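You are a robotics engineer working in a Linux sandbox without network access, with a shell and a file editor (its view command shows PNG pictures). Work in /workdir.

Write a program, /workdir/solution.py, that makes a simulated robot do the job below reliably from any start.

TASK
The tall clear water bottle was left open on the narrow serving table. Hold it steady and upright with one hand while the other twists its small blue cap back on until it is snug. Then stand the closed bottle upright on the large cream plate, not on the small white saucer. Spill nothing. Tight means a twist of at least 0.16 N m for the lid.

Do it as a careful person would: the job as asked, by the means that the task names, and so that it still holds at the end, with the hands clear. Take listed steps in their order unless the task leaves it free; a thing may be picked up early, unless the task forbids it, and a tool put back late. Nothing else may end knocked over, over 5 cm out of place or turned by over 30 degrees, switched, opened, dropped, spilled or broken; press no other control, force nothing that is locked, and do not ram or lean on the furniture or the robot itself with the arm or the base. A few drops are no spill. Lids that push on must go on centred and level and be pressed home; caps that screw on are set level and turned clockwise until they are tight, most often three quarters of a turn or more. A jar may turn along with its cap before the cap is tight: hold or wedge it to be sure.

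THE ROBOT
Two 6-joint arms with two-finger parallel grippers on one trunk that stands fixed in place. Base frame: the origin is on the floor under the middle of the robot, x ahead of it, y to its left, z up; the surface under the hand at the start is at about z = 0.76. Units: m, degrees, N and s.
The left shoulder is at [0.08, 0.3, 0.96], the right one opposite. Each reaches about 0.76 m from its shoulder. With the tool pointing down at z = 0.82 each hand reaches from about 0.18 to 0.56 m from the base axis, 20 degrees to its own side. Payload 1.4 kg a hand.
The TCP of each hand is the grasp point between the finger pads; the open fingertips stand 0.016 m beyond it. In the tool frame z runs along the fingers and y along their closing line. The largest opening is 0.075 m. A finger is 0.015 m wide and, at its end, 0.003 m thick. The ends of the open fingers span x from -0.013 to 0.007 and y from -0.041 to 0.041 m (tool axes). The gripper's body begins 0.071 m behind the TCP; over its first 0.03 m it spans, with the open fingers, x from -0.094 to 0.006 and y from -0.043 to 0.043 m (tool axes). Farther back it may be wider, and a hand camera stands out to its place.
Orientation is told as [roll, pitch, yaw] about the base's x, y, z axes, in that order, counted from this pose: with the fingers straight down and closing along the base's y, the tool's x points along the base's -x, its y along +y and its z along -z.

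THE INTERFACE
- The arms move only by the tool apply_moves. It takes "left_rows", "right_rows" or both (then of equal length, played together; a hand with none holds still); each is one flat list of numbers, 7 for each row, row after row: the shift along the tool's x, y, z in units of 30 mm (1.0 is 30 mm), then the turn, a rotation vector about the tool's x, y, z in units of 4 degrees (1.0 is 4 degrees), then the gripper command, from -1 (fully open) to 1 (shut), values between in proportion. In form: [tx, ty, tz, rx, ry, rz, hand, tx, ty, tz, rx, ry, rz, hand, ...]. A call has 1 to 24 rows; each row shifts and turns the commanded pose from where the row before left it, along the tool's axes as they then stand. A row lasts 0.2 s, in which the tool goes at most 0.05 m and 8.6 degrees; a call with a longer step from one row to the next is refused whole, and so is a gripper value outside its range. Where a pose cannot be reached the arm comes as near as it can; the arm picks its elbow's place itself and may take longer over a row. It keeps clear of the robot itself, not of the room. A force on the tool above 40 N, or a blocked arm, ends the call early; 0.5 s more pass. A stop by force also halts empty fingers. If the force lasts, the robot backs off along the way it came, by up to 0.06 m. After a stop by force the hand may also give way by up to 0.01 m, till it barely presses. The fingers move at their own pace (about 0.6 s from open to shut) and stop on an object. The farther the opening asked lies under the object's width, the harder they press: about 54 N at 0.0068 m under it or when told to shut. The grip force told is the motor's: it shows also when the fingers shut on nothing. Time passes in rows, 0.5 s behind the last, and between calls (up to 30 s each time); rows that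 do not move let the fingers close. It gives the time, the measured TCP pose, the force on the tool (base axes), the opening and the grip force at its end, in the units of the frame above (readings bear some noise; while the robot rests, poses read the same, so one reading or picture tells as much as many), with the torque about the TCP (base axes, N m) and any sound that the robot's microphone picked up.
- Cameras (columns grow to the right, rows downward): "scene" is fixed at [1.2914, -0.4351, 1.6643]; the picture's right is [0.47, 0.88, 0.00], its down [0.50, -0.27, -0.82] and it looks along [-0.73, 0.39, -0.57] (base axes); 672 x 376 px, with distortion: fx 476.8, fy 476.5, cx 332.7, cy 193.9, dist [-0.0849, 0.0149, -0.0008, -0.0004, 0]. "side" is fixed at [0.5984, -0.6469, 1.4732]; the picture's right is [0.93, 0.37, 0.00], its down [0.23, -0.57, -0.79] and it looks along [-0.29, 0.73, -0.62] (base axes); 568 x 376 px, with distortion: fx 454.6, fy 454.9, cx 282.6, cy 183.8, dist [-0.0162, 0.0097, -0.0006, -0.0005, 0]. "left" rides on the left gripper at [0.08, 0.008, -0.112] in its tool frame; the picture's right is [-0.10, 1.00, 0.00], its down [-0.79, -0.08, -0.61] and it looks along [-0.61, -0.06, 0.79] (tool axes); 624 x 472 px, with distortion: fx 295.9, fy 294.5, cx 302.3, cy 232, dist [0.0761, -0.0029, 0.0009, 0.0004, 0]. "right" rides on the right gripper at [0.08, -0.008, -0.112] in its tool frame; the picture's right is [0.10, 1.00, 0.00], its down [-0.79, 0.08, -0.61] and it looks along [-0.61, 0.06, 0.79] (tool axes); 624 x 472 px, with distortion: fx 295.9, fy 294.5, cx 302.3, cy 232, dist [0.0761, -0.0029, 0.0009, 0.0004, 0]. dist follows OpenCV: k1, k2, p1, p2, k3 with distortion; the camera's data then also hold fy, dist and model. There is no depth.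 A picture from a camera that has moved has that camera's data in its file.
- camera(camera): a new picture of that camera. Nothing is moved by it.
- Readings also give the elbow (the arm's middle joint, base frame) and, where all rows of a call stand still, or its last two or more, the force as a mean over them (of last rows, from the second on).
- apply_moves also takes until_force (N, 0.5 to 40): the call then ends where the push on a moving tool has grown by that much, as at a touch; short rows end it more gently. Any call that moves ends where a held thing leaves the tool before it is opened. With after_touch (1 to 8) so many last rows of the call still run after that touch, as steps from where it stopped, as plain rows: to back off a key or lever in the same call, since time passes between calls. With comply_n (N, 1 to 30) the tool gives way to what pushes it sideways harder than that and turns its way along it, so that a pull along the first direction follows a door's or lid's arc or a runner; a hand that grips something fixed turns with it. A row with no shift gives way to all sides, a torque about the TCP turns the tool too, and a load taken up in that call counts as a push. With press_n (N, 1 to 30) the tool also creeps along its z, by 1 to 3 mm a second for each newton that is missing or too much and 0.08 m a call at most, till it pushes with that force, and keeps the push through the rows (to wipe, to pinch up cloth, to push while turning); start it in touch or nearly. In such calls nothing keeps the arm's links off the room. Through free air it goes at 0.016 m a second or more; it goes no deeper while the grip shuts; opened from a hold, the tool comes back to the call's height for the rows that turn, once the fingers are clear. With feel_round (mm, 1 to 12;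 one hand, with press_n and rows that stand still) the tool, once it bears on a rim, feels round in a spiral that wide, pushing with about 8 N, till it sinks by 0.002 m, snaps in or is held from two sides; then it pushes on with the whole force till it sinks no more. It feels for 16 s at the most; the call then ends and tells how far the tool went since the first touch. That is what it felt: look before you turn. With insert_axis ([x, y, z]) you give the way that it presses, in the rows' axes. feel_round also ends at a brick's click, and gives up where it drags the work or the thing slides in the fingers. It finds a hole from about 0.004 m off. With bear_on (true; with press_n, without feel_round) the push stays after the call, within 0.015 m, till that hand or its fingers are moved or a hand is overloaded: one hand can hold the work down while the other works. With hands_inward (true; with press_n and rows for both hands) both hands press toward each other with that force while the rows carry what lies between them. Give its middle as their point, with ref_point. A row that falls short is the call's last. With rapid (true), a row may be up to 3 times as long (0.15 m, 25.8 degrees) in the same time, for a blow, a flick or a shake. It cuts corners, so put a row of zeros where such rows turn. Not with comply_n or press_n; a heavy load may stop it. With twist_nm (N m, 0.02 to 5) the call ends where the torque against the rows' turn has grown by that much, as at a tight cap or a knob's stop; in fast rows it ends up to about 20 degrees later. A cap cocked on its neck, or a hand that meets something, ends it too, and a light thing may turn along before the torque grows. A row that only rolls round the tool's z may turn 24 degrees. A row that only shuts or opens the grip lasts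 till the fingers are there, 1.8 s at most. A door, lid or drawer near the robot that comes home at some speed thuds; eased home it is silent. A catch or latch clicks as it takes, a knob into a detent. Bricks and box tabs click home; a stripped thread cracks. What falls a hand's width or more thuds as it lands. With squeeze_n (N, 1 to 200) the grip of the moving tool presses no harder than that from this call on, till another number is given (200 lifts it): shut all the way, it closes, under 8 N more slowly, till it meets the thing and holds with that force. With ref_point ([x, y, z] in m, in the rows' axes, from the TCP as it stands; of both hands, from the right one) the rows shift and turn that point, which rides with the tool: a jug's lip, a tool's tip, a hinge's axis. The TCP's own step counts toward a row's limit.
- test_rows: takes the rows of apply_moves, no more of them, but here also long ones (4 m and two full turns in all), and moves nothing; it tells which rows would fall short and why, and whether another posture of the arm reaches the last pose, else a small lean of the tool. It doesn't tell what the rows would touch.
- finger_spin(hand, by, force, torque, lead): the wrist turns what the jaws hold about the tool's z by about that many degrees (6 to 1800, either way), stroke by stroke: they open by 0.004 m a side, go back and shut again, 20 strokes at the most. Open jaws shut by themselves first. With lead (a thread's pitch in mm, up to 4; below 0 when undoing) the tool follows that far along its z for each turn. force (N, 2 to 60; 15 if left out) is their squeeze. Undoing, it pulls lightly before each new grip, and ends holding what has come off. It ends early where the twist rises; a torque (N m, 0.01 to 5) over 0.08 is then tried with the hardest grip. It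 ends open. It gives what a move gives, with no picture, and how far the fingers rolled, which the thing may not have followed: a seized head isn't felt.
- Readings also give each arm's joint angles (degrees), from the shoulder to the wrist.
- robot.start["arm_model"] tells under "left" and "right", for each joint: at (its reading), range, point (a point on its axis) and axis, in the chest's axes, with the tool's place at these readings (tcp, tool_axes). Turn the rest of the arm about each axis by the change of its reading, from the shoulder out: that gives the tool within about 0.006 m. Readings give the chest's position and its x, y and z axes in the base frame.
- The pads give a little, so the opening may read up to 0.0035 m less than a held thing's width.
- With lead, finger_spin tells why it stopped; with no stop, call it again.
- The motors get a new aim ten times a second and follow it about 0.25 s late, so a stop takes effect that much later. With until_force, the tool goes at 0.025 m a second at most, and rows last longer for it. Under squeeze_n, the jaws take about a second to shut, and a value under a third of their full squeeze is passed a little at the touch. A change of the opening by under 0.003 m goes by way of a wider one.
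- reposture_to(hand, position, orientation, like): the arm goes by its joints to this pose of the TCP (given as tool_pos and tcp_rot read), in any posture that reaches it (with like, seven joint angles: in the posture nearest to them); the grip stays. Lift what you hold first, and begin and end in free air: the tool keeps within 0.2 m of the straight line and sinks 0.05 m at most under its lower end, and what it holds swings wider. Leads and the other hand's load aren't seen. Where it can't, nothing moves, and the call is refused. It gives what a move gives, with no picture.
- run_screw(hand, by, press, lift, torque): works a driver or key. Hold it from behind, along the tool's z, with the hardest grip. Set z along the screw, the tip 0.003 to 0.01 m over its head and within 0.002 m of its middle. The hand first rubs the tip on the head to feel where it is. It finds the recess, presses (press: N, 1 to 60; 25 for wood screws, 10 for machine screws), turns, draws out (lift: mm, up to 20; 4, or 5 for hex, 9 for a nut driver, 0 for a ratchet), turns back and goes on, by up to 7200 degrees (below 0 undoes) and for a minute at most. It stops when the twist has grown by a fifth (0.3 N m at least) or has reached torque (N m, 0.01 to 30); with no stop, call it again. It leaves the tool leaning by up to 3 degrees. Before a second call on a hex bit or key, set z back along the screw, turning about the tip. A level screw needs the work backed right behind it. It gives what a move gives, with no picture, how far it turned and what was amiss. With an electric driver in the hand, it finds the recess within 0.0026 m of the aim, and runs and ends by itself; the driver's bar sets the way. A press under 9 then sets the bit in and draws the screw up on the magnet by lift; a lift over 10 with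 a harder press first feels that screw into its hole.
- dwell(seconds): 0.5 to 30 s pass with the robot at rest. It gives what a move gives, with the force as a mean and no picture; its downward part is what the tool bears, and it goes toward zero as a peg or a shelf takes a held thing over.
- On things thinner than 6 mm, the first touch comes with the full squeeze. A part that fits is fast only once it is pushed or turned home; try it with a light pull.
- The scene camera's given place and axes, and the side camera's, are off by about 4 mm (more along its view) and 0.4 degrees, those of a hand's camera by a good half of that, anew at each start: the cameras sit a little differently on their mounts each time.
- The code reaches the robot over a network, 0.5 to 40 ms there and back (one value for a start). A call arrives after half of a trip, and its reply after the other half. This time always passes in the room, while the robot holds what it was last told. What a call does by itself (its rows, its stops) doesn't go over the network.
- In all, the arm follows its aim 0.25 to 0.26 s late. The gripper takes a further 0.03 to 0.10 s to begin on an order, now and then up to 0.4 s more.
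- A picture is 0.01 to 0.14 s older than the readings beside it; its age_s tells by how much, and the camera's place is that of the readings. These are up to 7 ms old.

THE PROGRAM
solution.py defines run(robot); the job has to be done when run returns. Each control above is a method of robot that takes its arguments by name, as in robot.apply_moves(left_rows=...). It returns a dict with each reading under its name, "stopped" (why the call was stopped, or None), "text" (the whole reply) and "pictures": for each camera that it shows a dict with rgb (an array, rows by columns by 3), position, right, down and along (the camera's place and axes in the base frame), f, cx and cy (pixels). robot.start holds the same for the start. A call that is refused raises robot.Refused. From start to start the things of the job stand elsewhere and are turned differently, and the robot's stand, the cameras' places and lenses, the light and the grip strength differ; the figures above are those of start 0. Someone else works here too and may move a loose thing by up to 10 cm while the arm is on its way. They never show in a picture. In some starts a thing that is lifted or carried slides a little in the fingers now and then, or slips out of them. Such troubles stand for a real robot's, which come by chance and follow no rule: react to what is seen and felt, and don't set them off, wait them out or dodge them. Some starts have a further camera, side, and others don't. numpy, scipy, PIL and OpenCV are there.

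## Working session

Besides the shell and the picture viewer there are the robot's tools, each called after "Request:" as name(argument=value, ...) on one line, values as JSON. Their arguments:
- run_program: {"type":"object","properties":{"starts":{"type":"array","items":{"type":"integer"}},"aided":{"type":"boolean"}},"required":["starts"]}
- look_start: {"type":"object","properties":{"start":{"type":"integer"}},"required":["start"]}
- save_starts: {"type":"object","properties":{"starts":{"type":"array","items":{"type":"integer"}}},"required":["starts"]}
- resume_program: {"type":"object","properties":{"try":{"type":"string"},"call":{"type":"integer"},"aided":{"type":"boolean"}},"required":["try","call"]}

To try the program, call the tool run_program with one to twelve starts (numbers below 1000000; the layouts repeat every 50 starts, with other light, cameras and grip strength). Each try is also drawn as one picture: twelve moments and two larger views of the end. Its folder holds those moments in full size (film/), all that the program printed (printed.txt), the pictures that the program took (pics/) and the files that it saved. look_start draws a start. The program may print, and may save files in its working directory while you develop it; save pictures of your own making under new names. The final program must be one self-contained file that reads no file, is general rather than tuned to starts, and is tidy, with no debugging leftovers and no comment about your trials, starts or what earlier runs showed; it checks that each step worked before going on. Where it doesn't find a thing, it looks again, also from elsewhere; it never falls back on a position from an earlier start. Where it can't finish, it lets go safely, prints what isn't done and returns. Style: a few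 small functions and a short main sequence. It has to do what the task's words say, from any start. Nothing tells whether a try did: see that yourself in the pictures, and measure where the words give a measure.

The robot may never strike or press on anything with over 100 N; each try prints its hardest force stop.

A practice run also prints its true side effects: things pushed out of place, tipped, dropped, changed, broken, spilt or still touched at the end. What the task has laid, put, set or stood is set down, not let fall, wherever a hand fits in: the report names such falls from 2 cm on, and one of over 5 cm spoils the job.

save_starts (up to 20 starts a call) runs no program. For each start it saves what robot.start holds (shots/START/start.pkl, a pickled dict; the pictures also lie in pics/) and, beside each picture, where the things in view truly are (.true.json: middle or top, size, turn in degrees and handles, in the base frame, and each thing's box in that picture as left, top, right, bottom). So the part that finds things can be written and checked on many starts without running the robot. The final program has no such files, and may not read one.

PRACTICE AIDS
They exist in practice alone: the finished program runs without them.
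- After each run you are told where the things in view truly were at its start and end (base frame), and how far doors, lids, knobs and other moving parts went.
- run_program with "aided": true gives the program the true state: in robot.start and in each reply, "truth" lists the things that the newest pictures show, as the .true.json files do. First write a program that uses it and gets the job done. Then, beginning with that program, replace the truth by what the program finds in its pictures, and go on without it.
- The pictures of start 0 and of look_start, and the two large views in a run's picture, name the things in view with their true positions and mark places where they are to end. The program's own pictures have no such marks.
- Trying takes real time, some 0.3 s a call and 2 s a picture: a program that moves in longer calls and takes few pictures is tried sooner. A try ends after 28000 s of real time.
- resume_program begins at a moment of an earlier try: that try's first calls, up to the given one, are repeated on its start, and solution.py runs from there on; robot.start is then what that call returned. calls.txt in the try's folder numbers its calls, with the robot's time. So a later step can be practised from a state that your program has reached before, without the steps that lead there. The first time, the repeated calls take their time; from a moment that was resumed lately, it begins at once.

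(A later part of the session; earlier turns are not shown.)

```bash
cd /workdir/dev && cat p3_job.py
```

```text
# ---------------------------------------------------------------- finding

STATIONS = [("right", 45, 62), ("right", 10, 70), ("right", -25, 72), ("left", -45, 60), ("left", 0, 72),
            ("left", 45, 84), ("left", 90, 84), ("left", 20, 62), ("left", -25, 84),
            ("right", -45, 62), ("right", -10, 60), ("right", 25, 84)]


def park(arm, yaw=None, pitch=70):
    """Raise the hand above everything and draw it in."""
    if arm.aim[2] < 1.02:
        arm.move(arm.aim + 0.03 * UP, arm.aim_rot, speed=0.08)
        arm.move(at_height(arm.aim, 1.05), facing(yaw_of(arm.aim_rot), min(65, pitch_of(arm.aim_rot) + 25)))
    yaw = {"left": 0, "right": -20}[arm.name] if yaw is None else yaw
    arm.move(arm.polar(0.25, yaw, 1.08), facing(yaw, pitch), speed=0.24)


def survey(arms, things):
    """Look over the table with the given arms, from one station after another, until the things are found."""
    views = fixed_views(arms[0].robot)
    stations = [(arm, yaw, pitch) for name, yaw, pitch in STATIONS for arm in arms if arm.name == name]
    for count, (arm, yaw, pitch) in enumerate(stations, 1):
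        park(arm, yaw, pitch)
        views.append(arm.look())
        if count >= 2 * len(arms) + 1:
            places = [locate(views, thing) for thing in things]
            if all(place is not None for place in places):
                for arm in arms:
                    park(arm)
                return places
    raise Trouble("not everything was found on the table")


def table_spots(bottle, cap, plate):
    """Free places that must be on the table, since they lie between things that stand on it."""
    shares = np.linspace(0, 1, 16)
    ends = [plate + 0.06 * heading(yaw) for yaw in range(0, 360, 45)]
    spots = [(1 - a) * (bottle + b * (cap - bottle)) + a * end for a in shares for b in shares[:12:2] for end in ends]
    return [spot for spot in np.unique(np.round(spots, 2), axis=0) if apart(spot, plate) > 0.16]


def best_spot(spots, cost, allowed=lambda spot: True):
    spot = next((spot for spot in sorted(spots, key=cost) if allowed(spot)), None)
    if spot is None:
        raise Trouble("no free place is within reach")
    return spot


# ---------------------------------------------------------------- the bottle

GRIP_HEIGHT, GRIP_PITCH, STAND_OFF = 0.093, 17, 0.11
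BOTTLE_HEIGHT, BOTTLE_WEIGHT, PLATE_FLOOR = 0.213, 4.4, TABLE + 0.007


def side_yaw(arm, foot, back):
    """The heading for holding a bottle at this place with room to come from so far back, or None."""
    grip = at_height(foot, TABLE + GRIP_HEIGHT)
    for offset in (0, 15, -15, 30, -30, 45, -45, 60, -60):
        yaw = arm.bearing(foot) + offset
        way, rot = heading(yaw), facing(yaw, GRIP_PITCH)
        if apart(grip - (back + 0.12) * way, arm.base) > 0.19 and all(
                arm.reaches(p, rot) for p in (grip + 0.05 * UP + 0.015 * way, grip - back * way, grip - back * way + 0.04 * UP)):
            return yaw
    return None


def side_grip(pose, yaw, back):
    """The tool pose that is square to the bottle and so far short of holding it."""
    tilt = Rotation.align_vectors(axis_of(pose), UP)[0].as_matrix()
    return pose[:3] + tilt @ (GRIP_HEIGHT * UP - back * heading(yaw)), tilt @ facing(yaw, GRIP_PITCH)


def holds_bottle(arm):
    return arm.grip > 0 and 0.054 < arm.gap < 0.068


def take_bottle(arm, foot):
    """Close in on the bottle from the side, steering by the hand's camera, and grip it."""
    yaw = side_yaw(arm, foot, STAND_OFF)
    if yaw is None:
        raise Trouble("the bottle is out of reach")
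    away = -STAND_OFF * heading(yaw)
    arm.fingers(-1)
    arm.move(at_height(foot + 1.3 * away, 1.02), facing(yaw, 55))
    seen = locate([arm.look()] + fixed_views(arm.robot), bottle_from_afar, near=foot)
    note('hover',arm.name,seen if seen is None else mm(seen-foot),SPY.tr()) #D
    if seen is not None and apart(seen, foot) > 0.045:
        raise Trouble("the bottle has been moved")
    arm.reach(at_height(foot + 1.15 * away, TABLE + GRIP_HEIGHT + 0.035), facing(yaw, GRIP_PITCH + 5))
    pose, score = fit(arm.look(), bottle_close, np.r_[foot, 0, 0], 0.05, 0.05, 0.045, 7, count=5000)
    note('first',score,mm(pose[:3]-foot),np.degrees(pose[3:]).round(1),SPY.tr()) #D
    for back in (0.085, 0.055, 0.055, 0.055):
        if score < 0.5:
            break
        arm.reach(*side_grip(pose, yaw, back), speed=0.08)
        before, (pose, score) = pose, fit(arm.look(), bottle_close, pose, 0.015, 0.02, 0.015, 4)
        note('close',score,mm(pose[:3]-foot),np.degrees(pose[3:]).round(1),SPY.tr()) #D
        if back < 0.06 and score >= 0.5 and abs((pose - before)[:3] @ heading(yaw + 90)) < 0.002:
            arm.reach(*side_grip(pose, yaw, 0.03), speed=0.05)
            arm.reach(*side_grip(pose, yaw, 0), speed=0.05)
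            note('before',SPY.tr()) #D
            arm.fingers(1, squeeze_n=40)
            arm.yaw, arm.grip_height = yaw, arm.pos[2] - TABLE
            note('grip',arm.gap*1e3,mm(arm.pos),SPY.tr()) #D
            if holds_bottle(arm):
                return
            break
    let_go(arm)
    raise Trouble("the bottle was not gripped")


def let_go(arm):
    """Open the hand and draw it back from the bottle."""
    arm.fingers(-1)
    arm.move(arm.aim - 0.075 * heading(yaw_of(arm.aim_rot)) + 0.005 * UP, arm.aim_rot, speed=0.06)


def hop(arm, spot, level=TABLE, lift=0.03):
    """Lift the held bottle, bring it to a spot and set it down there, in one move."""
    yaw = side_yaw(arm, spot, 0.075)
    if yaw is None:
        raise Trouble("the place for the bottle is out of reach")
    begin, end, high = arm.goal, at_height(spot, level + arm.grip_height - 0.003), TABLE + arm.grip_height + lift
    length, degrees, along = arm.arc(begin, arm.goal_rot, end, turn((yaw - arm.yaw) * UP) @ arm.goal_rot)
    shares = np.cumsum(np.interp(range(24), [3, 6, 16, 19], [0, 1, 1, 0]))
    loads = np.interp(range(24), [-1, 2, 20, 23], [0, BOTTLE_WEIGHT, BOTTLE_WEIGHT, 0])
    heights = np.interp(range(24), [1, 4, 17, 21], [begin[2], high, high, end[2]])
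    stop = arm.play([arm.braced(at_height(pos, height), rot, load)
                     for (pos, rot), height, load in zip(map(along, shares / shares[-1]), heights, loads)],
                    rapid=bool(length > 0.52 or degrees > 85))
    (arm.goal, arm.goal_rot), arm.yaw, arm.grip_height = along(1), yaw, arm.pos[2] - level
    note('hop',mm(arm.goal),mm(arm.pos-arm.goal),angles(arm.rot@arm.goal_rot.T).round(1),SPY.tr()) #D
    if stop or not holds_bottle(arm):
        let_go(arm)
        raise Trouble("the bottle slipped in the hand")


# ---------------------------------------------------------------- the cap

PINCH, FINGERTIP = np.array([-0.002, 0, 0.010]), np.array([0.007, 0, 0.016])
SEAT_DEPTH, TIGHT = 0.0065, 0.33


def steepest(arm, points):
    """The steepest pitch at which the hand reaches all these points."""
    return next((pitch for pitch in range(90, 42, -4)
                 if all(arm.reaches(point, facing(arm.bearing(point), pitch), 2) for point in points)), 42)


def pinch(foot, rot, clearance):
    """Where the tool is when its pads are beside a cap and its tips so far above the cap's lower rim."""
    return at_height(foot - rot @ PINCH, foot[2] + clearance - (rot @ FINGERTIP)[2])


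def holds_cap(arm):
    return arm.grip > 0 and 0.026 < arm.gap < 0.036


def take_cap(arm, foot, most_pitch):
    """Come down on the cap, steering by the hand's camera, pinch it and lift it."""
    yaw = arm.bearing(foot)
    arm.pitch = min(most_pitch, steepest(arm, [foot + 0.015 * (UP + heading(yaw)), foot + 0.08 * UP]))
    rot = facing(yaw, arm.pitch)
    arm.fingers(-1)
    arm.move(pinch(foot, rot, 0.12) - 0.04 * heading(yaw), facing(yaw, max(arm.pitch, 55)))
    seen = locate([arm.look()], cap_lying, near=foot)
    note('cap hover',arm.pitch,seen if seen is None else mm(seen-foot),SPY.tr()) #D
    if seen is None or apart(seen, foot) > 0.045:
        raise Trouble("the cap has been moved")
    pose = np.r_[seen, 0, 0]
    for clearance, window in ((0.06, 0.035), (0.025, 0.012), (0.016, 0.006)):
        arm.reach(pinch(pose[:3], rot, clearance), rot, speed=0.1)
        pose, score = fit(arm.look(), cap_lying, pose * [1, 1, 1, 0, 0], window, window, window, 6)
        note('cap',score,mm(pose[:3]-foot),np.degrees(pose[3:]).round(1),SPY.tr()) #D
        if score < 0.62:
            raise Trouble("the cap has been moved")
    arm.reach(pinch(pose[:3], rot, 0.004), speed=0.04)
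    arm.glide(arm.aim - 0.006 * UP, arm.aim_rot, speed=0.02)
    note('cap low',mm(arm.pos-pinch(pose[:3], rot, 0)),SPY.tr()) #D
    arm.fingers(1, squeeze_n=20)
    note('cap grip',arm.gap*1e3,SPY.tr()) #D
    arm.move(arm.goal + 0.04 * UP, speed=0.06)
    if not holds_cap(arm):
        raise Trouble("the cap was not gripped")


def find_cap_in_hand(arm, view):
    """The middle of the held cap's lower rim, in the tool's axes."""
    guess = arm.pos - pinch(np.zeros(3), arm.rot, 0.003)
    pose, score = fit(view, cap_held, np.r_[guess, 0, 0], 0.005, 0.007, 0.007)
    note('in hand',score,m1(pose[:3]-guess),SPY.tr()) #D
    if score < 0.3 or not holds_cap(arm):
        raise Trouble("the cap slipped in the hand")
    return arm.rot.T @ (pose[:3] - arm.pos)


def find_mouth(view, thing, guess, sideways, up):
    pose, score = fit(view, thing, np.r_[guess, 0, 0], sideways, sideways, up, count=int(600 + 100000 * sideways))
    note(thing.__name__,score,m1(pose[:3]-guess)) #D
    if score < 0.3:
        raise Trouble("the bottle's neck is not where it should be")
    return pose[:3]


def land(arm, aim):
    """Come down at a place until the cap is borne, always from the same side so that friction errs alike."""
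    top = aim + 0.012 * UP
    corners = [arm.aim, at_height(arm.aim, top[2]), top + 0.01 * heading(arm.bearing(aim) + 135), top, aim]
    arm.play([(pos, arm.aim_rot) for a, b in zip(corners, corners[1:]) for pos in np.linspace(a, b, 4)[1:]])
    for _ in range(7):
        height = arm.pos[2]
        arm.glide(arm.aim - 0.004 * UP, arm.aim_rot, speed=0.025)
        if height - arm.pos[2] < 0.0015:
            return
    raise Trouble("the cap was lowered and met nothing")


def next_offset(misses):
    """Given the seen offsets from the mouth at which the cap stayed on the rim, the likeliest one to fit."""
    grid = np.mgrid[-4:4.1:0.5, -4:4.1:0.5].reshape(2, -1).T / 1000

    def fits(offsets):
        return np.exp(-(np.linalg.norm(grid[:, None] - offsets, axis=2) / 0.0011) ** 4)

    odds = np.exp(-0.5 * (grid ** 2).sum(1) / 0.0013 ** 2) * np.prod(1 - 0.9 * fits(misses), axis=1)
    return np.r_[grid[np.argmax(fits(grid) @ odds)], 0]


def seat_cap(arm, mouth):
    """Set the cap down on the mouth again and again, mending its place, until it sinks in. Returns the mouth."""
    for window in (0.035, 0.015):
        view = arm.look()
        held, mouth = find_cap_in_hand(arm, view), find_mouth(view, neck_open, mouth, window, window)
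        rot = facing(arm.bearing(mouth), arm.pitch)
        aim = mouth - rot @ held
        if window > 0.02:
            arm.move(at_height(arm.aim, aim[2] + 0.035), arm.aim_rot)
            arm.reach(aim + 0.03 * UP, rot, speed=0.08)
    aim, rim, misses = aim + 0.002 * heading(arm.bearing(mouth) + 90) + 0.004 * UP, 0, []
    arm.glide(at_height(aim, arm.aim[2]), rot)
    while len(misses) < 16 and holds_cap(arm):
        land(arm, aim)
        cap = arm.pos + arm.rot @ held
        if cap[2] < rim - 0.004:
            arm.look();note('SEATED after',len(misses),'want',m1(want[:2]),'enc',m1(cap-mouth),SPY.tr(),show=True) #D
            return cap + SEAT_DEPTH * UP
        was=mouth #D
        rim, mouth = max(rim, cap[2]), find_mouth(arm.look(), neck_open, at_height(mouth, cap[2]), 0.006 if misses else 0.012, 0)
        misses.append((cap - mouth)[:2])
        note('rest',m1(misses[-1]),'dz',m1((mouth-was)[2]),SPY.tr()) #D
        aim = at_height(aim + next_offset(misses) + mouth - cap, arm.aim[2] + 0.008 + rim - cap[2])
        want=next_offset(misses) #D
    raise Trouble("the cap did not go onto the neck")


def stroke_ends(arm, mouth, pitch, least):
    """The headings from and to which the hand can turn the cap; a flat hand stays above the least heading."""
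    ends = []
    for step in (5, -5):
        yaw = middle = arm.bearing(mouth)
        while abs(yaw - middle) < 70 and (step > 0 or yaw > least or pitch > 62) and arm.reaches(
                pinch(mouth, rot := facing(yaw + step, pitch), -0.008), rot, 3):
            yaw += step
        ends.append(yaw)
    return ends


def swing(arm, centre, degrees, sink=0.0, **options):
    """Turn the hand about the upright line through a point."""
    shares = np.linspace(0, 1, int(abs(degrees) / 6.5) + 2)[1:]
    return arm.play([(centre + turn(s * degrees * UP) @ (arm.aim - centre) - s * sink * UP, turn(s * degrees * UP) @ arm.aim_rot)
                     for s in shares], **options)


def stroke(arm, mouth, end):
    """Turn the held cap clockwise up to a heading and let go of it. Returns the angle and whether it is tight."""
    begin = yaw_of(arm.rot)
    resisted = swing(arm, mouth, min(end - yaw_of(arm.aim_rot), 0), 0.002, twist_nm=0.22)
    ms=[arm.moment[2]] #D
    for _ in range(7 if resisted else 0):
        if arm.moment[2] < TIGHT:
            swing(arm, mouth, -2.5)
            ms.append(arm.moment[2]) #D
    result = begin - yaw_of(arm.rot), bool(resisted and arm.moment[2] >= TIGHT)
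    note('stroke',bool(resisted),result[0],ms,arm.gap*1e3,SPY.tr(),show=result[1]) #D
    arm.glide(arm.pos, arm.rot)
    arm.fingers(-0.4)
    return result


def regrip(arm, mouth, yaw, pitch):
    """Turn the open hand back to a heading, centre it on the cap and pinch. Returns the mouth."""
    arm.glide(pinch(mouth, rot := facing(yaw_of(arm.rot), pitch), -0.003), rot, speed=0.06)
    swing(arm, mouth, yaw - yaw_of(rot))
    rot = facing(yaw, pitch)
    for _ in range(3):
        mouth = find_mouth(arm.look(), neck_capped, mouth, 0.008, 0.006)
        if np.linalg.norm(pinch(mouth, rot, -0.005) - arm.pos) < 0.002:
            break
        arm.reach(pinch(mouth, rot, -0.005), rot, speed=0.04)
    arm.fingers(1, squeeze_n=20)
    if not holds_cap(arm):
        raise Trouble("the cap was not gripped again")
    return arm.pos - pinch(np.zeros(3), arm.rot, -0.005)


# ---------------------------------------------------------------- the job

class Job:
    """The steps of the job, and what is known of its state."""

    def __init__(self, robot):
        self.robot, self.left, self.right = robot, Arm(robot, "left"), Arm(robot, "right")
        self.cap = self.plate = self.spots = self.mouth = None
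        self.turned, self.tight, self.done = 0.0, False, False

    def next_step(self):
        if not holds_bottle(self.left):
            return self.hold_bottle
        if self.tight:
            return self.stand_on_plate
        if self.mouth is not None:
            return self.tighten_cap
        return self.put_cap_on if holds_cap(self.right) else self.fetch_cap

    def handy_spots(self, most=0.66):
        return [spot for spot in self.spots if 0.37 < apart(spot, self.left.base) < most]

    def work_spot(self):
        """The place for the bottle at which the right hand turns best."""
        return best_spot(self.handy_spots(), lambda spot: max(apart(spot, self.right.base), 0.34) + 0.1 * apart(spot, self.left.base))

    def hold_bottle(self):
        """Get the bottle into the left hand; the right hand first passes it along if it stands out of reach."""
        left, right = self.left, self.right
        for arm in (right, left):
            park(arm)
        if self.tight or holds_cap(right):
            bottle, self.plate = survey([right, left], [bottle_from_afar, plate_lying])
        else:
            bottle, self.cap, self.plate = survey([right, left], [bottle_from_afar, cap_lying, plate_lying])
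            self.spots = table_spots(bottle, self.cap, self.plate)
            note('survey',mm((bottle-truth('b'))[:2]),mm((self.cap-truth('c'))[:2]),mm((self.plate-truth('p'))[:2])) #D
        if side_yaw(left, bottle, STAND_OFF) is None and not holds_cap(right):
            spot = best_spot(self.handy_spots(0.63), lambda spot: apart(spot, bottle),
                             lambda spot: apart(spot, self.cap) > 0.09 and side_yaw(right, spot, 0.075) is not None)
            take_bottle(right, bottle)
            hop(right, spot + at_height(right.goal - bottle, 0))
            let_go(right)
            park(right)
            bottle = spot
        take_bottle(left, bottle)

    def fetch_cap(self):
        """Bring the bottle out of the right hand's way and pick up the cap."""
        left, right, work = self.left, self.right, self.work_spot()
        cap, self.cap = survey([right], [cap_lying])[0] if self.cap is None else self.cap, None

        def room(spot):
            return min((spot - right.base) @ heading(right.bearing(cap) + 90), 0.14)

        if room(left.goal) < 0.14 or room(work) == 0.14:
            self.shift_bottle(best_spot(self.handy_spots(), lambda spot: 0.1 * apart(spot, work) - room(spot)))
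        take_cap(right, cap, steepest(right, [work + 0.26 * UP + 0.02 * heading(right.bearing(work))]))

    def shift_bottle(self, spot):
        if apart(self.left.goal, spot) > 0.015:
            hop(self.left, spot)

    def put_cap_on(self):
        left, right, work = self.left, self.right, self.work_spot()
        yaw = min(right.bearing(right.aim), right.bearing(work) - 30)
        for bearing in (right.bearing(right.aim), yaw):
            right.move(right.polar(0.31, bearing, 1.03), facing(bearing, right.pitch))
        self.shift_bottle(work)
        yaw = right.bearing(work) - 25
        right.move(right.polar(apart(work, right.base) - 0.08, yaw, 1.03), facing(yaw, right.pitch))
        self.mouth, self.turned = seat_cap(right, at_height(left.pos, TABLE + BOTTLE_HEIGHT)), 0.0

    def tighten_cap(self):
        """Turn the seated cap stroke by stroke until the wrist feels that it is tight."""
        right, least = self.right, self.left.yaw + 60
        ends = {pitch: stroke_ends(right, self.mouth, pitch, least) for pitch in range(90, 41, -6)}
        pitch = max(ends, key=lambda pitch: min(ends[pitch][0] - ends[pitch][1], 110) + 0.5 * pitch)
        note('ranges',pitch,np.round(ends[pitch]),least) #D
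        if holds_cap(right):
            self.turned += stroke(right, self.mouth, stroke_ends(right, self.mouth, right.pitch, least)[1])[0]
        else:
            rot = facing(right.bearing(self.mouth), pitch)
            right.reach(pinch(self.mouth, rot, 0.04), rot)
            self.mouth = find_mouth(right.look(), neck_capped, self.mouth, 0.02, 0.015)
        while self.turned < 720:
            self.mouth = regrip(right, self.mouth, ends[pitch][0], pitch)
            angle, resisted = stroke(right, self.mouth, ends[pitch][1])
            self.turned += max(angle, 10)
            if resisted and self.turned > 170:
                note('turned',self.turned,show=True) #D
                self.tight = True
                return park(right)
        raise Trouble("the cap does not get tight")

    def stand_on_plate(self):
        """Set the bottle down in the middle of the plate, and let go once it is seen to be there."""
        left = self.left
        views = fixed_views(self.robot)
        plate = locate(views, plate_lying, near=self.plate)
        note('plate',plate if plate is None else mm((plate-truth('p'))[:2]),mm((truth('b')-truth('p'))[:2]),SPY.tr(),show=True) #D
        self.plate = survey([self.right], [plate_lying])[0] if plate is None else plate
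        if apart(left.goal, self.plate) > 0.015:
            return hop(left, self.plate, PLATE_FLOOR, 0.045)
        foot = at_height(left.pos, left.pos[2] - GRIP_HEIGHT)
        let_go(left)
        pose, score = fit(left.look(), bottle_close, np.r_[foot, 0, 0], 0.02, 0.02, 0.02, 7)
        note('end',score,np.degrees(pose[3:]).round(1),SPY.tr(),show=True) #D
        if score < 0.5:
            raise Trouble("the bottle is not seen standing on the plate")
        self.done = True

    def back_off(self):
        """After a step has failed, bring the right hand clear."""
        if self.mouth is not None and not self.tight:
            self.right.fingers(-0.4)
        park(self.right)

    def leave(self):
        """Put down the cap if it is still held, and bring both hands clear."""
        left, right = self.left, self.right
        if holds_cap(right):
            spot = best_spot(self.spots, lambda spot: apart(spot, right.base) - 3 * min(apart(spot, left.pos), 0.15))
            rot = facing(right.bearing(spot), right.pitch)
            right.move(pinch(spot, rot, 0.04), rot)
            right.move(pinch(spot, rot, -0.01), speed=0.03)
            right.fingers(-1)
        if holds_bottle(left):
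            let_go(left)
        for arm in (right, left):
            park(arm)


def run(robot):
    job, troubles = Job(robot), 0
    for _ in range(30):
        try:
            job.next_step()()
        except (Trouble, robot.Refused) as trouble:
            print("Trouble:", trouble)
            note('TROUBLE',trouble,SPY.tr(),show=True) #D
            troubles += 1
            job.back_off()
        if job.done or troubles == 8:
            break
    job.leave()
    fixed_views(robot);note('time',SPY.last['time'],show=True) #D
    print("Done." if job.done else "Not done: the bottle is not on the plate" + ("." if job.tight else " and its cap is not tight."))
```

```bash
cd /workdir/dev && cat dbg.py lib.py build.sh; tail -60 m2.py; ls; ls /workdir; ls /workdir/* -d
```

```text
# ======== development wrapper (not part of the final program)
import pickle, sys, traceback
def fmt(v,n=3): return np.array2string(np.asarray(v,float),precision=n,suppress_small=True,floatmode='fixed',separator=',',max_line_width=200).replace(' ','')
SPY=None
class Spy:
    def __init__(s,robot):
        s.robot=robot; s.start=robot.start; s.Refused=robot.Refused; s.log=[]; s.T={}; s.last=robot.start; s.n=0; s.calls=[]
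        s.take(robot.start)
    def take(s,r):
        for t in r.get('truth') or []: s.T[t['name']]=t
    def who(s):
        f=sys._getframe(2);n=[]
        while f and len(n)<8:
            n.append(f.f_code.co_name);f=f.f_back
        return [x for x in n if x not in('look','play','glide','move','reach','fingers','call','<listcomp>','<genexpr>','<lambda>','fixed_views')][0]
    def __getattr__(s,name):
        def call(*a,**k):
            r=getattr(s.robot,name)(*a,**k); s.take(r); s.n+=1; who=s.who()
            if name=='camera':
                r2=dict(r);r2['reply']={x:y for x,y in s.last.items() if x not in('pictures','arm_model')};r2['T']=dict(s.T);r2['n']=s.n
                s.log.append((who,k['camera'],r2))
            else:
                s.last=r; s.calls.append((s.n,who,name,k,{x:y for x,y in r.items() if x not in('pictures','text')}))
                t=[l for l in r['text'].split('\n') if not l.startswith(('left','right','chest','time','stops so','stopped in'))]
                t+=[l[:40] for l in r['text'].split('\n') if 'out of reach' in l]
                if r['stopped'] and 'torque grew' not in r['stopped']: t.append(r['stopped'][:70])
                if t: note('TEXT',who,t,show=True)
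            return r
        return call
    def tr(s):
        return ' '.join(f"{k}{mm(s.T[n]['centre'])}t{s.T[n].get('tilt')}"+(f"y{s.T[n].get('yaw'):.0f}" if k=='C' else '') for k,n in(('B','water bottle'),('C','lid')) if n in s.T)
LOGF=open('notes.txt','w',buffering=1)
def note(*a,show=False):
  for f in [LOGF]+[sys.stdout]*show:
    print(f"[{SPY.n} p{len(SPY.log)-1}]",*[fmt(x) if isinstance(x,np.ndarray) else (round(float(x),2) if isinstance(x,(float,np.floating)) else x) for x in a],file=f)
def truth(name): return np.array(SPY.T.get({'b':'water bottle','c':'lid','p':'side plate'}[name],{'centre':[0,0,0]})['centre'])
def mm(v): return fmt(np.asarray(v)*1e3,0).replace('.','')
def m1(v): return fmt(np.asarray(v)*1e3,1)
real_run=run
def run(robot):
    global SPY
    SPY=Spy(robot)
    try: real_run(SPY)
    except Exception: traceback.print_exc(file=sys.stdout)
    finally:
        pickle.dump(SPY.log,open('log.pkl','wb')); pickle.dump((SPY.calls,{k:v for k,v in robot.start.items() if k!='pictures'}),open('calls.pkl','wb'))
import os
os.environ['OMP_NUM_THREADS']=os.environ['OPENBLAS_NUM_THREADS']='1'
import sys,pickle,glob,time; sys.path.insert(0,'/workdir/dev')
for f in ('p0_head','p1_arm','p2_see'): exec(compile(open(f'/workdir/dev/{f}.py').read(),f,'exec'))
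from mont import mont
import geo
def fmt(v,n=3): return np.array2string(np.asarray(v,float),precision=n,suppress_small=True,floatmode='fixed',separator=',',max_line_width=200).replace(' ','')
class Rec(View):
    def match(s,c,*a,**k):
        s.curves.append(c); return View.match(s,c,*a,**k)
def curves(view,thing,pose):
    r=Rec(view.lens); r.curves=[]; thing(r,pose[None],1); return r.curves
def draw(view,items,box=None,S=2,gamma=.65,rad=1.5):
    im=cv2.resize(view.lens['rgb'][:,:,::-1].copy(),None,fx=S,fy=S,interpolation=cv2.INTER_CUBIC)
    im=(255*(im/255)**gamma).astype(np.uint8)
    for cs,col in items:
      for c in cs:
        for z in c.ravel():
            if abs(z)<5000: cv2.circle(im,(int(((z.real+.5)*S-.5)*16),int(((z.imag+.5)*S-.5)*16)),int(rad*16),col,-1,cv2.LINE_AA,4)
    if box is not None:
        P=300*S;im=cv2.copyMakeBorder(im,P,P,P,P,0);b=[int(np.clip(x,-290,900))*S+P for x in box];im=im[b[1]:b[3],b[0]:b[2]]
    return im
def around(view,p,w,h=None):
    z=view.lathe(np.r_[p[:3],0,0][None],0,0,[0])[0,0];h=h or w;return (z.real-w,z.imag-h,z.real+w,z.imag+h)
def log(run): return pickle.load(open(glob.glob(f'/workdir/runs/{run}')[0]+'/log.pkl','rb'))
def runs(pat): return sorted((r.split('/')[-1] for r in glob.glob(f'/workdir/runs/{pat}')),key=lambda r:(r[:3],int(r.split('start')[1])))
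NAME={'b':'water bottle','c':'lid','p':'side plate'}
#!/bin/sh
cd /workdir/dev; cat p0_head.py p1_arm.py p2_see.py p3_job.py $1 dbg.py > ../solution.py; python -c "import ast;ast.parse(open('/workdir/solution.py').read())"
def cap_outline(view, poses):
    angle = np.r_[np.linspace(-84, 84, 13), [84] * 3, np.linspace(100, 260, 13), [-84] * 4]
    radius, height = (np.interp(range(33), [12, 15, 18, 26, 29, 32], values)
                      for values in ([0.016, 0.0158, 0.0152, 0.0152, 0.0158, 0.016], [0, 0.0112, 0.0125, 0.0125, 0.0112, 0]))
    return view.lathe(poses, radius, height, angle)
def cap_t(view, poses, blur): return view.match(cap_outline(view, poses), "tint", blur, faint=0.15)
def cap_b(view, poses, blur): return view.match(cap_outline(view, poses), "blue", blur, faint=0.25)
def ring2(view, poses, blur, layer='tint', faint=.15):
    inner = view.lathe(poses, 0.0144, -0.0123, np.linspace(-100, 100, 17))
    angle = np.r_[-115, -100, [-85] * 3, np.linspace(-85, 85, 13), [85] * 3, 100, 115]
    height = np.interp(range(len(angle)), [2, 5, 17, 20], [-.0123, -.0159, -.0159, -.0123])
    return (view.match(view.lathe(poses, .016, height, angle), layer, blur, faint=faint) - view.match(inner, layer, blur, faint=faint)) / 2
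def body2(view, poses, blur):
    foot = poses - np.c_[0.213 * axis_of(poses), np.zeros((len(poses), 2))]
    return 0.5 * ring2(view, poses, blur) + 0.5 * bottle_close(view, foot, blur)
def drum(view, poses, blur, radius, low, high):
    angle = np.r_[[-85] * 4, np.linspace(-75, 75, 13), [85] * 4]
    height = np.interp(range(len(angle)), [0, 3, 17, 20], [high, low, low, high])
    return view.match(view.lathe(poses, radius, height, angle), "tint", blur, faint=0.15)
RC,RO,RI,H0,H1=.0155,.0157,.0144,-.0159,-.0123
def cap3(view,poses,blur): return drum(view,poses,blur,RC,0,.009)
def ring3(view,poses,blur):
    inner = view.lathe(poses, RI, H1, np.linspace(-100, 100, 17))
    return (drum(view,poses,blur,RO,H0,H1) - view.match(inner, 'tint', blur, faint=.15)) / 2
def split(poses):
    cap=poses*[1,1,1,0,0]; m=cap.copy(); m[...,:2]-=poses[...,3:]*.0573; return cap,m
def joint(view,poses,blur):
    cap,m=split(poses); return .4*cap3(view,cap,blur)+.6*ring3(view,m,blur)
b.png
base0.py
build.sh
crop.py
dbg.py
e1.py
e10.py
e11.py
e2.py
e3.py
e4.py
e5.py
e6.py
e7.py
e8.py
e9.py
f1.py
geo.py
grid.py
kin.py
lib.py
m1.py
m2.py
mont.py
o.png
o2.png
p0_head.py
p1_arm.py
p2_see.py
p3_job.py
p3_old.py
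rect.py
sc0.png
sc1.png
sc2.png
sd0.png
show.py
sight.pkl
t1.py
t10.py
t11.py
t12.py
t13.py
t14.py
t15.py
t16.py
t2.py
t20.py
t21.py
t22.py
t23.py
t24.py
t25.py
t26.py
t27.py
t28.py
t29.py
t3.py
t4.py
t5.py
t6.py
t7.py
t8.py
t9.py
v1.py
x_hop.py
x_side.py
dev
pics
runs
shots
solution.py
start0
tab.py
/workdir/dev
/workdir/pics
/workdir/runs
/workdir/shots
/workdir/solution.py
/workdir/start0
/workdir/tab.py
```

View /workdir/start0/pics/000_scene.png

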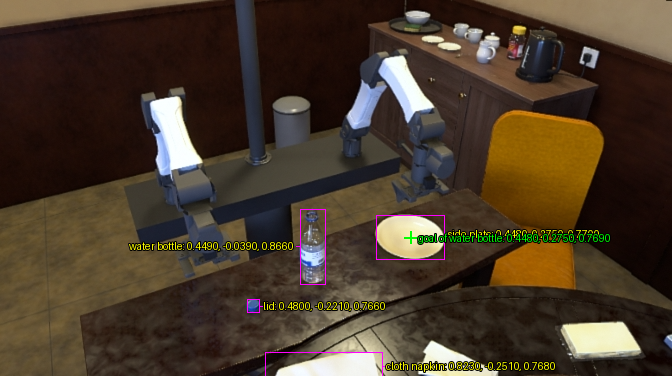

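```bash
cd /workdir/runs; ls; cat 023_start152/notes.txt | cut -c1-200; ls 023_start152
```

```text
004_start5
005_start5
006_start5
007_start5
008_start0
008_start13
008_start2
008_start24
008_start28
008_start33
009_start50
009_start51
009_start52
009_start53
009_start54
009_start55
009_start56
009_start57
009_start58
009_start59
009_start60
009_start61
010_start63
010_start67
010_start74
010_start76
010_start78
010_start94
010_start96
010_start98
011_start102
011_start105
011_start128
011_start133
012_start133
013_start133
014_start133
015_start105
016_start102
017_start105
018_start102
019_start105
020_start102
021_start105
022_start102
023_start150
023_start151
023_start152
023_start153
023_start154
023_start155
024_start152
025_start152
026_start153
[20 p6] survey [3,0] [10,5] [9,1]
[25 p9] hover right [2,6,0] B[504,-282,866]t0 C[630,-293,766]t0y-90
[28 p10] first 0.87 [-11,4,4] [1.700,-2.600] B[504,-282,866]t0 C[630,-293,766]t0y-90
[32 p11] close 0.77 [-15,4,2] [3.200,-2.400] B[504,-282,866]t0 C[630,-293,766]t0y-90
[35 p12] close 0.84 [-10,5,3] [1.700,-2.500] B[504,-282,866]t0 C[630,-293,766]t0y-90
[41 p12] before B[504,-282,866]t0 C[630,-293,766]t0y-90
[42 p12] grip 62.3 [501,-281,856] B[504,-281,867]t0 C[630,-293,766]t0y-90
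[43 p12] hop [513,-129,853] [1,0,4] [0.000,0.000,0.200] B[516,-129,867]t1 C[630,-293,766]t0y-90
[53 p15] hover left None B[517,-131,866]t0 C[630,-293,766]t0y-90
[58 p16] first 0.75 [-3,-15,27] [-4.100,3.600] B[517,-131,866]t0 C[630,-293,766]t0y-90
[62 p17] close 0.81 [-9,-15,26] [-3.200,3.200] B[517,-131,866]t0 C[630,-293,766]t0y-90
[67 p18] close 0.81 [-11,-12,24] [-2.700,2.100] B[517,-131,866]t0 C[630,-293,766]t0y-90
[72 p18] before B[517,-131,866]t0 C[630,-293,766]t0y-90
[73 p18] grip 61.6 [506,-139,877] B[516,-132,867]t0 C[630,-293,766]t0y-90
[76 p19] cap hover 62 [-6,1,0] B[516,-132,867]t0 C[630,-293,766]t0y-90
[81 p20] cap 0.97 [-5,0,-2] [-2.200,-1.900] B[516,-132,867]t0 C[630,-293,766]t0y-90
[84 p21] cap 0.96 [-5,-2,-2] [-1.100,-0.500] B[516,-132,867]t0 C[630,-293,766]t0y-90
[87 p22] cap 0.96 [-5,-4,-2] [-0.900,-1.200] B[516,-132,867]t0 C[630,-293,766]t0y-90
[90 p22] cap low [-1,-0,4] B[516,-132,867]t0 C[630,-293,766]t0y-90
[91 p22] cap grip 30.7 B[516,-132,867]t0 C[630,-287,767]t0y-91
[95 p22] hop [510,-160,874] [15,-9,62] [-6.500,-6.600,0.800] B[522,-144,868]t6 C[361,-368,1012]t6y-111
[97 p22] TROUBLE the bottle slipped in the hand B[517,-136,866]t0 C[361,-368,1012]t6y-111
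[121 p32] hover left None B[517,-136,866]t0 C[289,-387,1062]t15y-118
[125 p33] first 0.76 [6,-14,27] [-3.800,3.500] B[517,-136,866]t0 C[289,-387,1062]t15y-118
[129 p34] close 0.85 [0,-13,26] [-3.200,3.100] B[517,-136,866]t0 C[289,-387,1062]t15y-118
[134 p35] close 0.79 [-3,-10,23] [-1.700,1.600] B[517,-136,866]t0 C[289,-387,1062]t15y-118
[138 p35] before B[517,-136,866]t0 C[289,-387,1062]t15y-118
[139 p35] grip 62.0 [506,-144,876] B[516,-137,867]t0 C[289,-387,1062]t15y-118
[142 p35] hop [510,-160,874] [2,1,3] [-0.300,0.000,-0.100] B[521,-153,867]t0 C[348,-407,1018]t7y-118
[144 p36] in hand 0.58 [-5.3,2.3,-1.8] B[521,-153,867]t0 C[445,-355,1014]t7y-106
[144 p36] neck_open 0.63 [23.1,7.2,4.9]
[150 p37] in hand 0.68 [-3.3,1.2,-4.3] B[521,-154,867]t0 C[534,-155,1012]t8y-81
[150 p37] neck_open 0.74 [-14.4,3.9,-4.3]
[155 p38] neck_open 0.64 [1.0,-4.1,-0.0]
[155 p38] rest [-2.0,7.6] dz -1.3 B[522,-154,867]t0 C[516,-147,981]t7y-80
[159 p39] neck_open 0.66 [0.5,0.1,-0.0]
[159 p39] rest [-0.7,-1.5] dz 0.3 B[522,-154,867]t0 C[518,-157,981]t8y-80
[163 p40] neck_open 0.69 [-0.4,0.2,0.0]
[163 p40] rest [1.8,1.1] dz 0.2 B[522,-154,867]t0 C[520,-154,981]t7y-80
[167 p41] neck_open 0.65 [0.3,0.0,-0.0]
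[167 p41] rest [-1.9,0.3] dz -0.3 B[522,-154,867]t0 C[516,-155,981]t7y-80
[171 p42] neck_open 0.66 [-0.1,-0.1,-0.0]
[171 p42] rest [1.3,-0.3] dz 0.6 B[522,-154,867]t0 C[519,-155,981]t7y-80
[175 p43] neck_open 0.69 [0.2,-0.5,0.0]
[175 p43] rest [-1.1,1.3] dz -0.4 B[522,-154,867]t0 C[517,-154,981]t7y-80
[179 p44] neck_open 0.68 [-0.2,0.3,-0.0]
[179 p44] rest [0.2,-0.2] dz 0.2 B[522,-154,867]t0 C[518,-155,981]t7y-80
[183 p45] neck_open 0.69 [-0.1,0.2,-0.0]
[183 p45] rest [0.6,1.3] dz -0.1 B[522,-154,867]t0 C[519,-154,981]t7y-80
[188 p46] neck_open 0.67 [0.7,0.3,-0.0]
[188 p46] rest [1.9,-1.9] dz -0.5 B[522,-154,867]t0 C[521,-157,981]t7y-80
[192 p47] neck_open 0.68 [-0.3,-0.6,0.0]
[192 p47] rest [-1.6,0.1] dz 0.4 B[522,-154,867]t0 C[517,-155,981]t7y-80
[196 p48] neck_open 0.67 [0.5,0.2,0.0]
[196 p48] rest [-0.2,-2.9] dz -0.5 B[522,-154,867]t0 C[519,-158,981]t7y-80
[200 p49] neck_open 0.69 [-0.3,-0.2,-0.0]
[200 p49] rest [0.3,0.2] dz 0.4 B[522,-154,867]t0 C[519,-155,981]t7y-80
[205 p50] neck_open 0.66 [0.4,0.2,0.0]
[205 p50] rest [1.7,-2.7] dz -0.2 B[522,-154,867]t0 C[521,-158,981]t7y-80
[208 p51] neck_open 0.69 [-0.1,0.2,0.0]
[208 p51] rest [-1.3,-0.3] dz -0.0 B[522,-154,867]t0 C[518,-156,981]t7y-80
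[213 p52] neck_open 0.68 [0.2,-0.5,-0.0]
[213 p52] rest [2.0,-2.1] dz 0.0 B[522,-154,867]t0 C[521,-157,981]t7y-80
[216 p53] neck_open 0.69 [-0.4,-0.1,-0.0]
[216 p53] rest [-0.9,2.7] dz 0.2 B[522,-154,867]t0 C[518,-153,981]t7y-80
[216 p53] TROUBLE the cap did not go onto the neck B[522,-154,867]t0 C[518,-153,981]t7y-80
[220 p53] TEXT put_cap_on ['heard: thud', 'stopped in row 4 (right hand): the held thing left the tool; the comma']
[220 p53] TROUBLE stopped in row 4 (right hand): the held thing left the tool; the commanded pose is now the measured one B[522,-154,867]t0 C[294,-385,1061]t13y-117
[221 p53] TEXT park ['heard: thud']
[235 p61] TROUBLE not everything was found on the table B[522,-154,866]t0 C[294,-385,1061]t13y-117
[250 p69] TROUBLE not everything was found on the table B[522,-154,866]t0 C[294,-385,1061]t13y-117
[265 p77] TROUBLE not everything was found on the table B[523,-154,866]t0 C[294,-385,1061]t13y-117
[280 p85] TROUBLE not everything was found on the table B[523,-154,866]t0 C[294,-385,1061]t13y-117
[295 p93] TROUBLE not everything was found on the table B[523,-154,866]t0 C[294,-385,1061]t13y-117
[304 p95] time 434.2
calls.pkl
calls.txt
film
film.png
log.pkl
notes.txt
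pics
printed.txt
solution.py
```

```bash
cd /workdir/dev; cat t11.py; cat t20.py; cat t26.py; cat t29.py; ls ../shots | head -80 | tr '\n' ' '
```

```text
from lib import *
import re
exec(compile(re.sub(r'.*#D\n','',open('p3_job.py').read()),'p3','exec'))
class Rb: pass
rb=Rb();rb.start=geo.start(0);L,R=Arm(rb,'left'),Arm(rb,'right')
for s in range(50):
    T=geo.truth(s);b,c,p=(at_height(T[NAME[k]]['centre'],TABLE) for k in 'bcp')
    spots=[q for q in table_spots(b,c,p,.06) if easy_for(L,q)]
    w=min(spots,key=lambda q:max(apart(q,R.base),.34)+.1*apart(q,L.base))
    yw,yp=side_yaw(L,w,.06),side_yaw(L,p,.075)
    if yp is None: print(s,'no plate yaw',p,apart(p,L.base));continue
    l,d,al=L.arc(w+.093*UP,facing(yw,17),p+.093*UP,facing(yp,17))
    miss=max(L.posture(*L.braced(al(t)[0]+.045*UP,al(t)[1],4.4))[1] for t in np.linspace(0,1,7))
    print(s,'w',fmt(w[:2],2),'rR %.2f rL %.2f'%(apart(w,R.base),apart(w,L.base)),'p',fmt(p[:2],2),'r %.2f off %.0f len %.2f deg %.0f miss %.0f'%(apart(p,L.base),yp-L.bearing(p),l,d,miss*1e3), 'mid r %.2f %s'%(apart((w+p)/2,L.base),side_yaw(L,(w+p)/2,.06)) if l>.52 or d>85 else '')
from lib import *
run=sys.argv[1];a,b=int(sys.argv[2]),int(sys.argv[3])
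calls,start=pickle.load(open(f'/workdir/runs/{run}/calls.pkl','rb'))
for n,who,name,k,r in calls:
    if not a<=n<=b: continue
    T={t['name']:t for t in r.get('truth') or []}
    s=''
    arm='right' if 'right_rows' in k else 'left'
    pos=np.array(r['right_tool_pos']);rot=Rotation.from_euler('xyz',r['right_tcp_rot'],degrees=True).as_matrix()@TOOL_DOWN
    if 'lid' in T:
        c=np.array(T['lid']['centre']); s=f"cap in tool {fmt(rot.T@(c-pos)*1e3,1)} t{T['lid'].get('tilt')} C{fmt(c*1e3,1)}"
    print(n,who,arm,len(k.get(arm+'_rows',[]))//7,f"t={r['time']}",fmt(pos*1e3,1),f"y{yaw_of(rot):.0f} p{pitch_of(rot):.1f}",r['right_finger_gap'],r['right_finger_force'],fmt(r['right_wrist_force'],0),s,r['stopped'] or '')
print(T.get('lid'),T.get('water bottle'))
from lib import *
exec(open('p3_job.py').read()); exec(open('m2.py').read())
def rotof(r,a='right'): return Rotation.from_euler('xyz',r[a+'_tcp_rot'],degrees=True).as_matrix()@TOOL_DOWN
ims=[]
for run in runs('023_*'):
    L=log(run); rows=[]
    for i,(who,cam,r) in enumerate(L):
        if who!='seat_cap' or run.endswith('154'): continue
        T=r['T']; c=np.array(T['lid']['centre']); b=np.array(T['water bottle']['centre'])
        if not .9785<c[2]<.9825 or apart(c,b)>.007: continue
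        v=View(r['pictures'][cam]); R=r['reply']; pos=np.array(R['right_tool_pos']); rot=rotof(R); way=heading(yaw_of(rot)); F=np.array([way,np.cross(UP,way),UP])
        guess=pos-pinch(np.zeros(3),rot,0.005); tr=(F@(c-b))[:2]*1e3
        p,s=fit(v,joint,np.r_[guess,0,0],.005,.008,.008,9,count=1500); cap,m=split(p); off=(F@(cap-m)[:3])[:2]*1e3
        rows.append([i,*tr,T['lid']['tilt'],s,*(F@(cap[:3]-pos))[[0,2]]*1e3,*off,*(off-tr)])
        if len(rows)==2: ims.append(draw(v,[(curves(v,joint,p),(0,0,255))],around(v,cap,50,56),S=6))
    if not rows: continue
    print(run,round(pitch_of(rot)),'i true(al,ac) tilt | s al dn | off | err')
    for row in rows[:30:2]: print(' '.join(f'{x:5.1f}' if j not in(4,) else f'{x:5.2f}' for j,x in enumerate(row)))
    print('mean err',fmt(np.mean(rows,0)[-2:],1),fmt(np.std(rows,0)[-2:],1))
mont(ims,'o.png',3,500)
from lib import *
for run in runs(sys.argv[1]):
  calls,start=pickle.load(open(f'/workdir/runs/{run}/calls.pkl','rb')); prev=None
  for n,who,name,k,r in calls:
    if who=='hop':
        a='left' if 'left_rows' in k else 'right'; rows=np.reshape(k[a+'_rows'],(-1,7)); T={t['name']:t for t in r.get('truth') or []}; b=T.get('water bottle',{})
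        print(run,n,a,'dt',round(r['time']-prev['time'],1),fmt(prev[a+'_tool_pos']),'->',fmt(r[a+'_tool_pos']),'gap',prev[a+'_finger_gap'],r[a+'_finger_gap'],r[a+'_finger_force'],fmt(r[a+'_wrist_force'],0),b.get('centre'),b.get('tilt'),r['stopped'],[x for x in r if not x.startswith(('left','right','chest','time','truth','stopped'))])
    prev=r
0 1 10 11 12 13 14 15 16 17 18 19 2 20 21 22 23 24 25 26 27 28 29 3 30 31 32 33 34 35 36 37 38 39 4 40 41 42 43 44 45 46 47 48 49 5 50 51 52 53 54 55 56 57 58 59 6 7 8 9 
```

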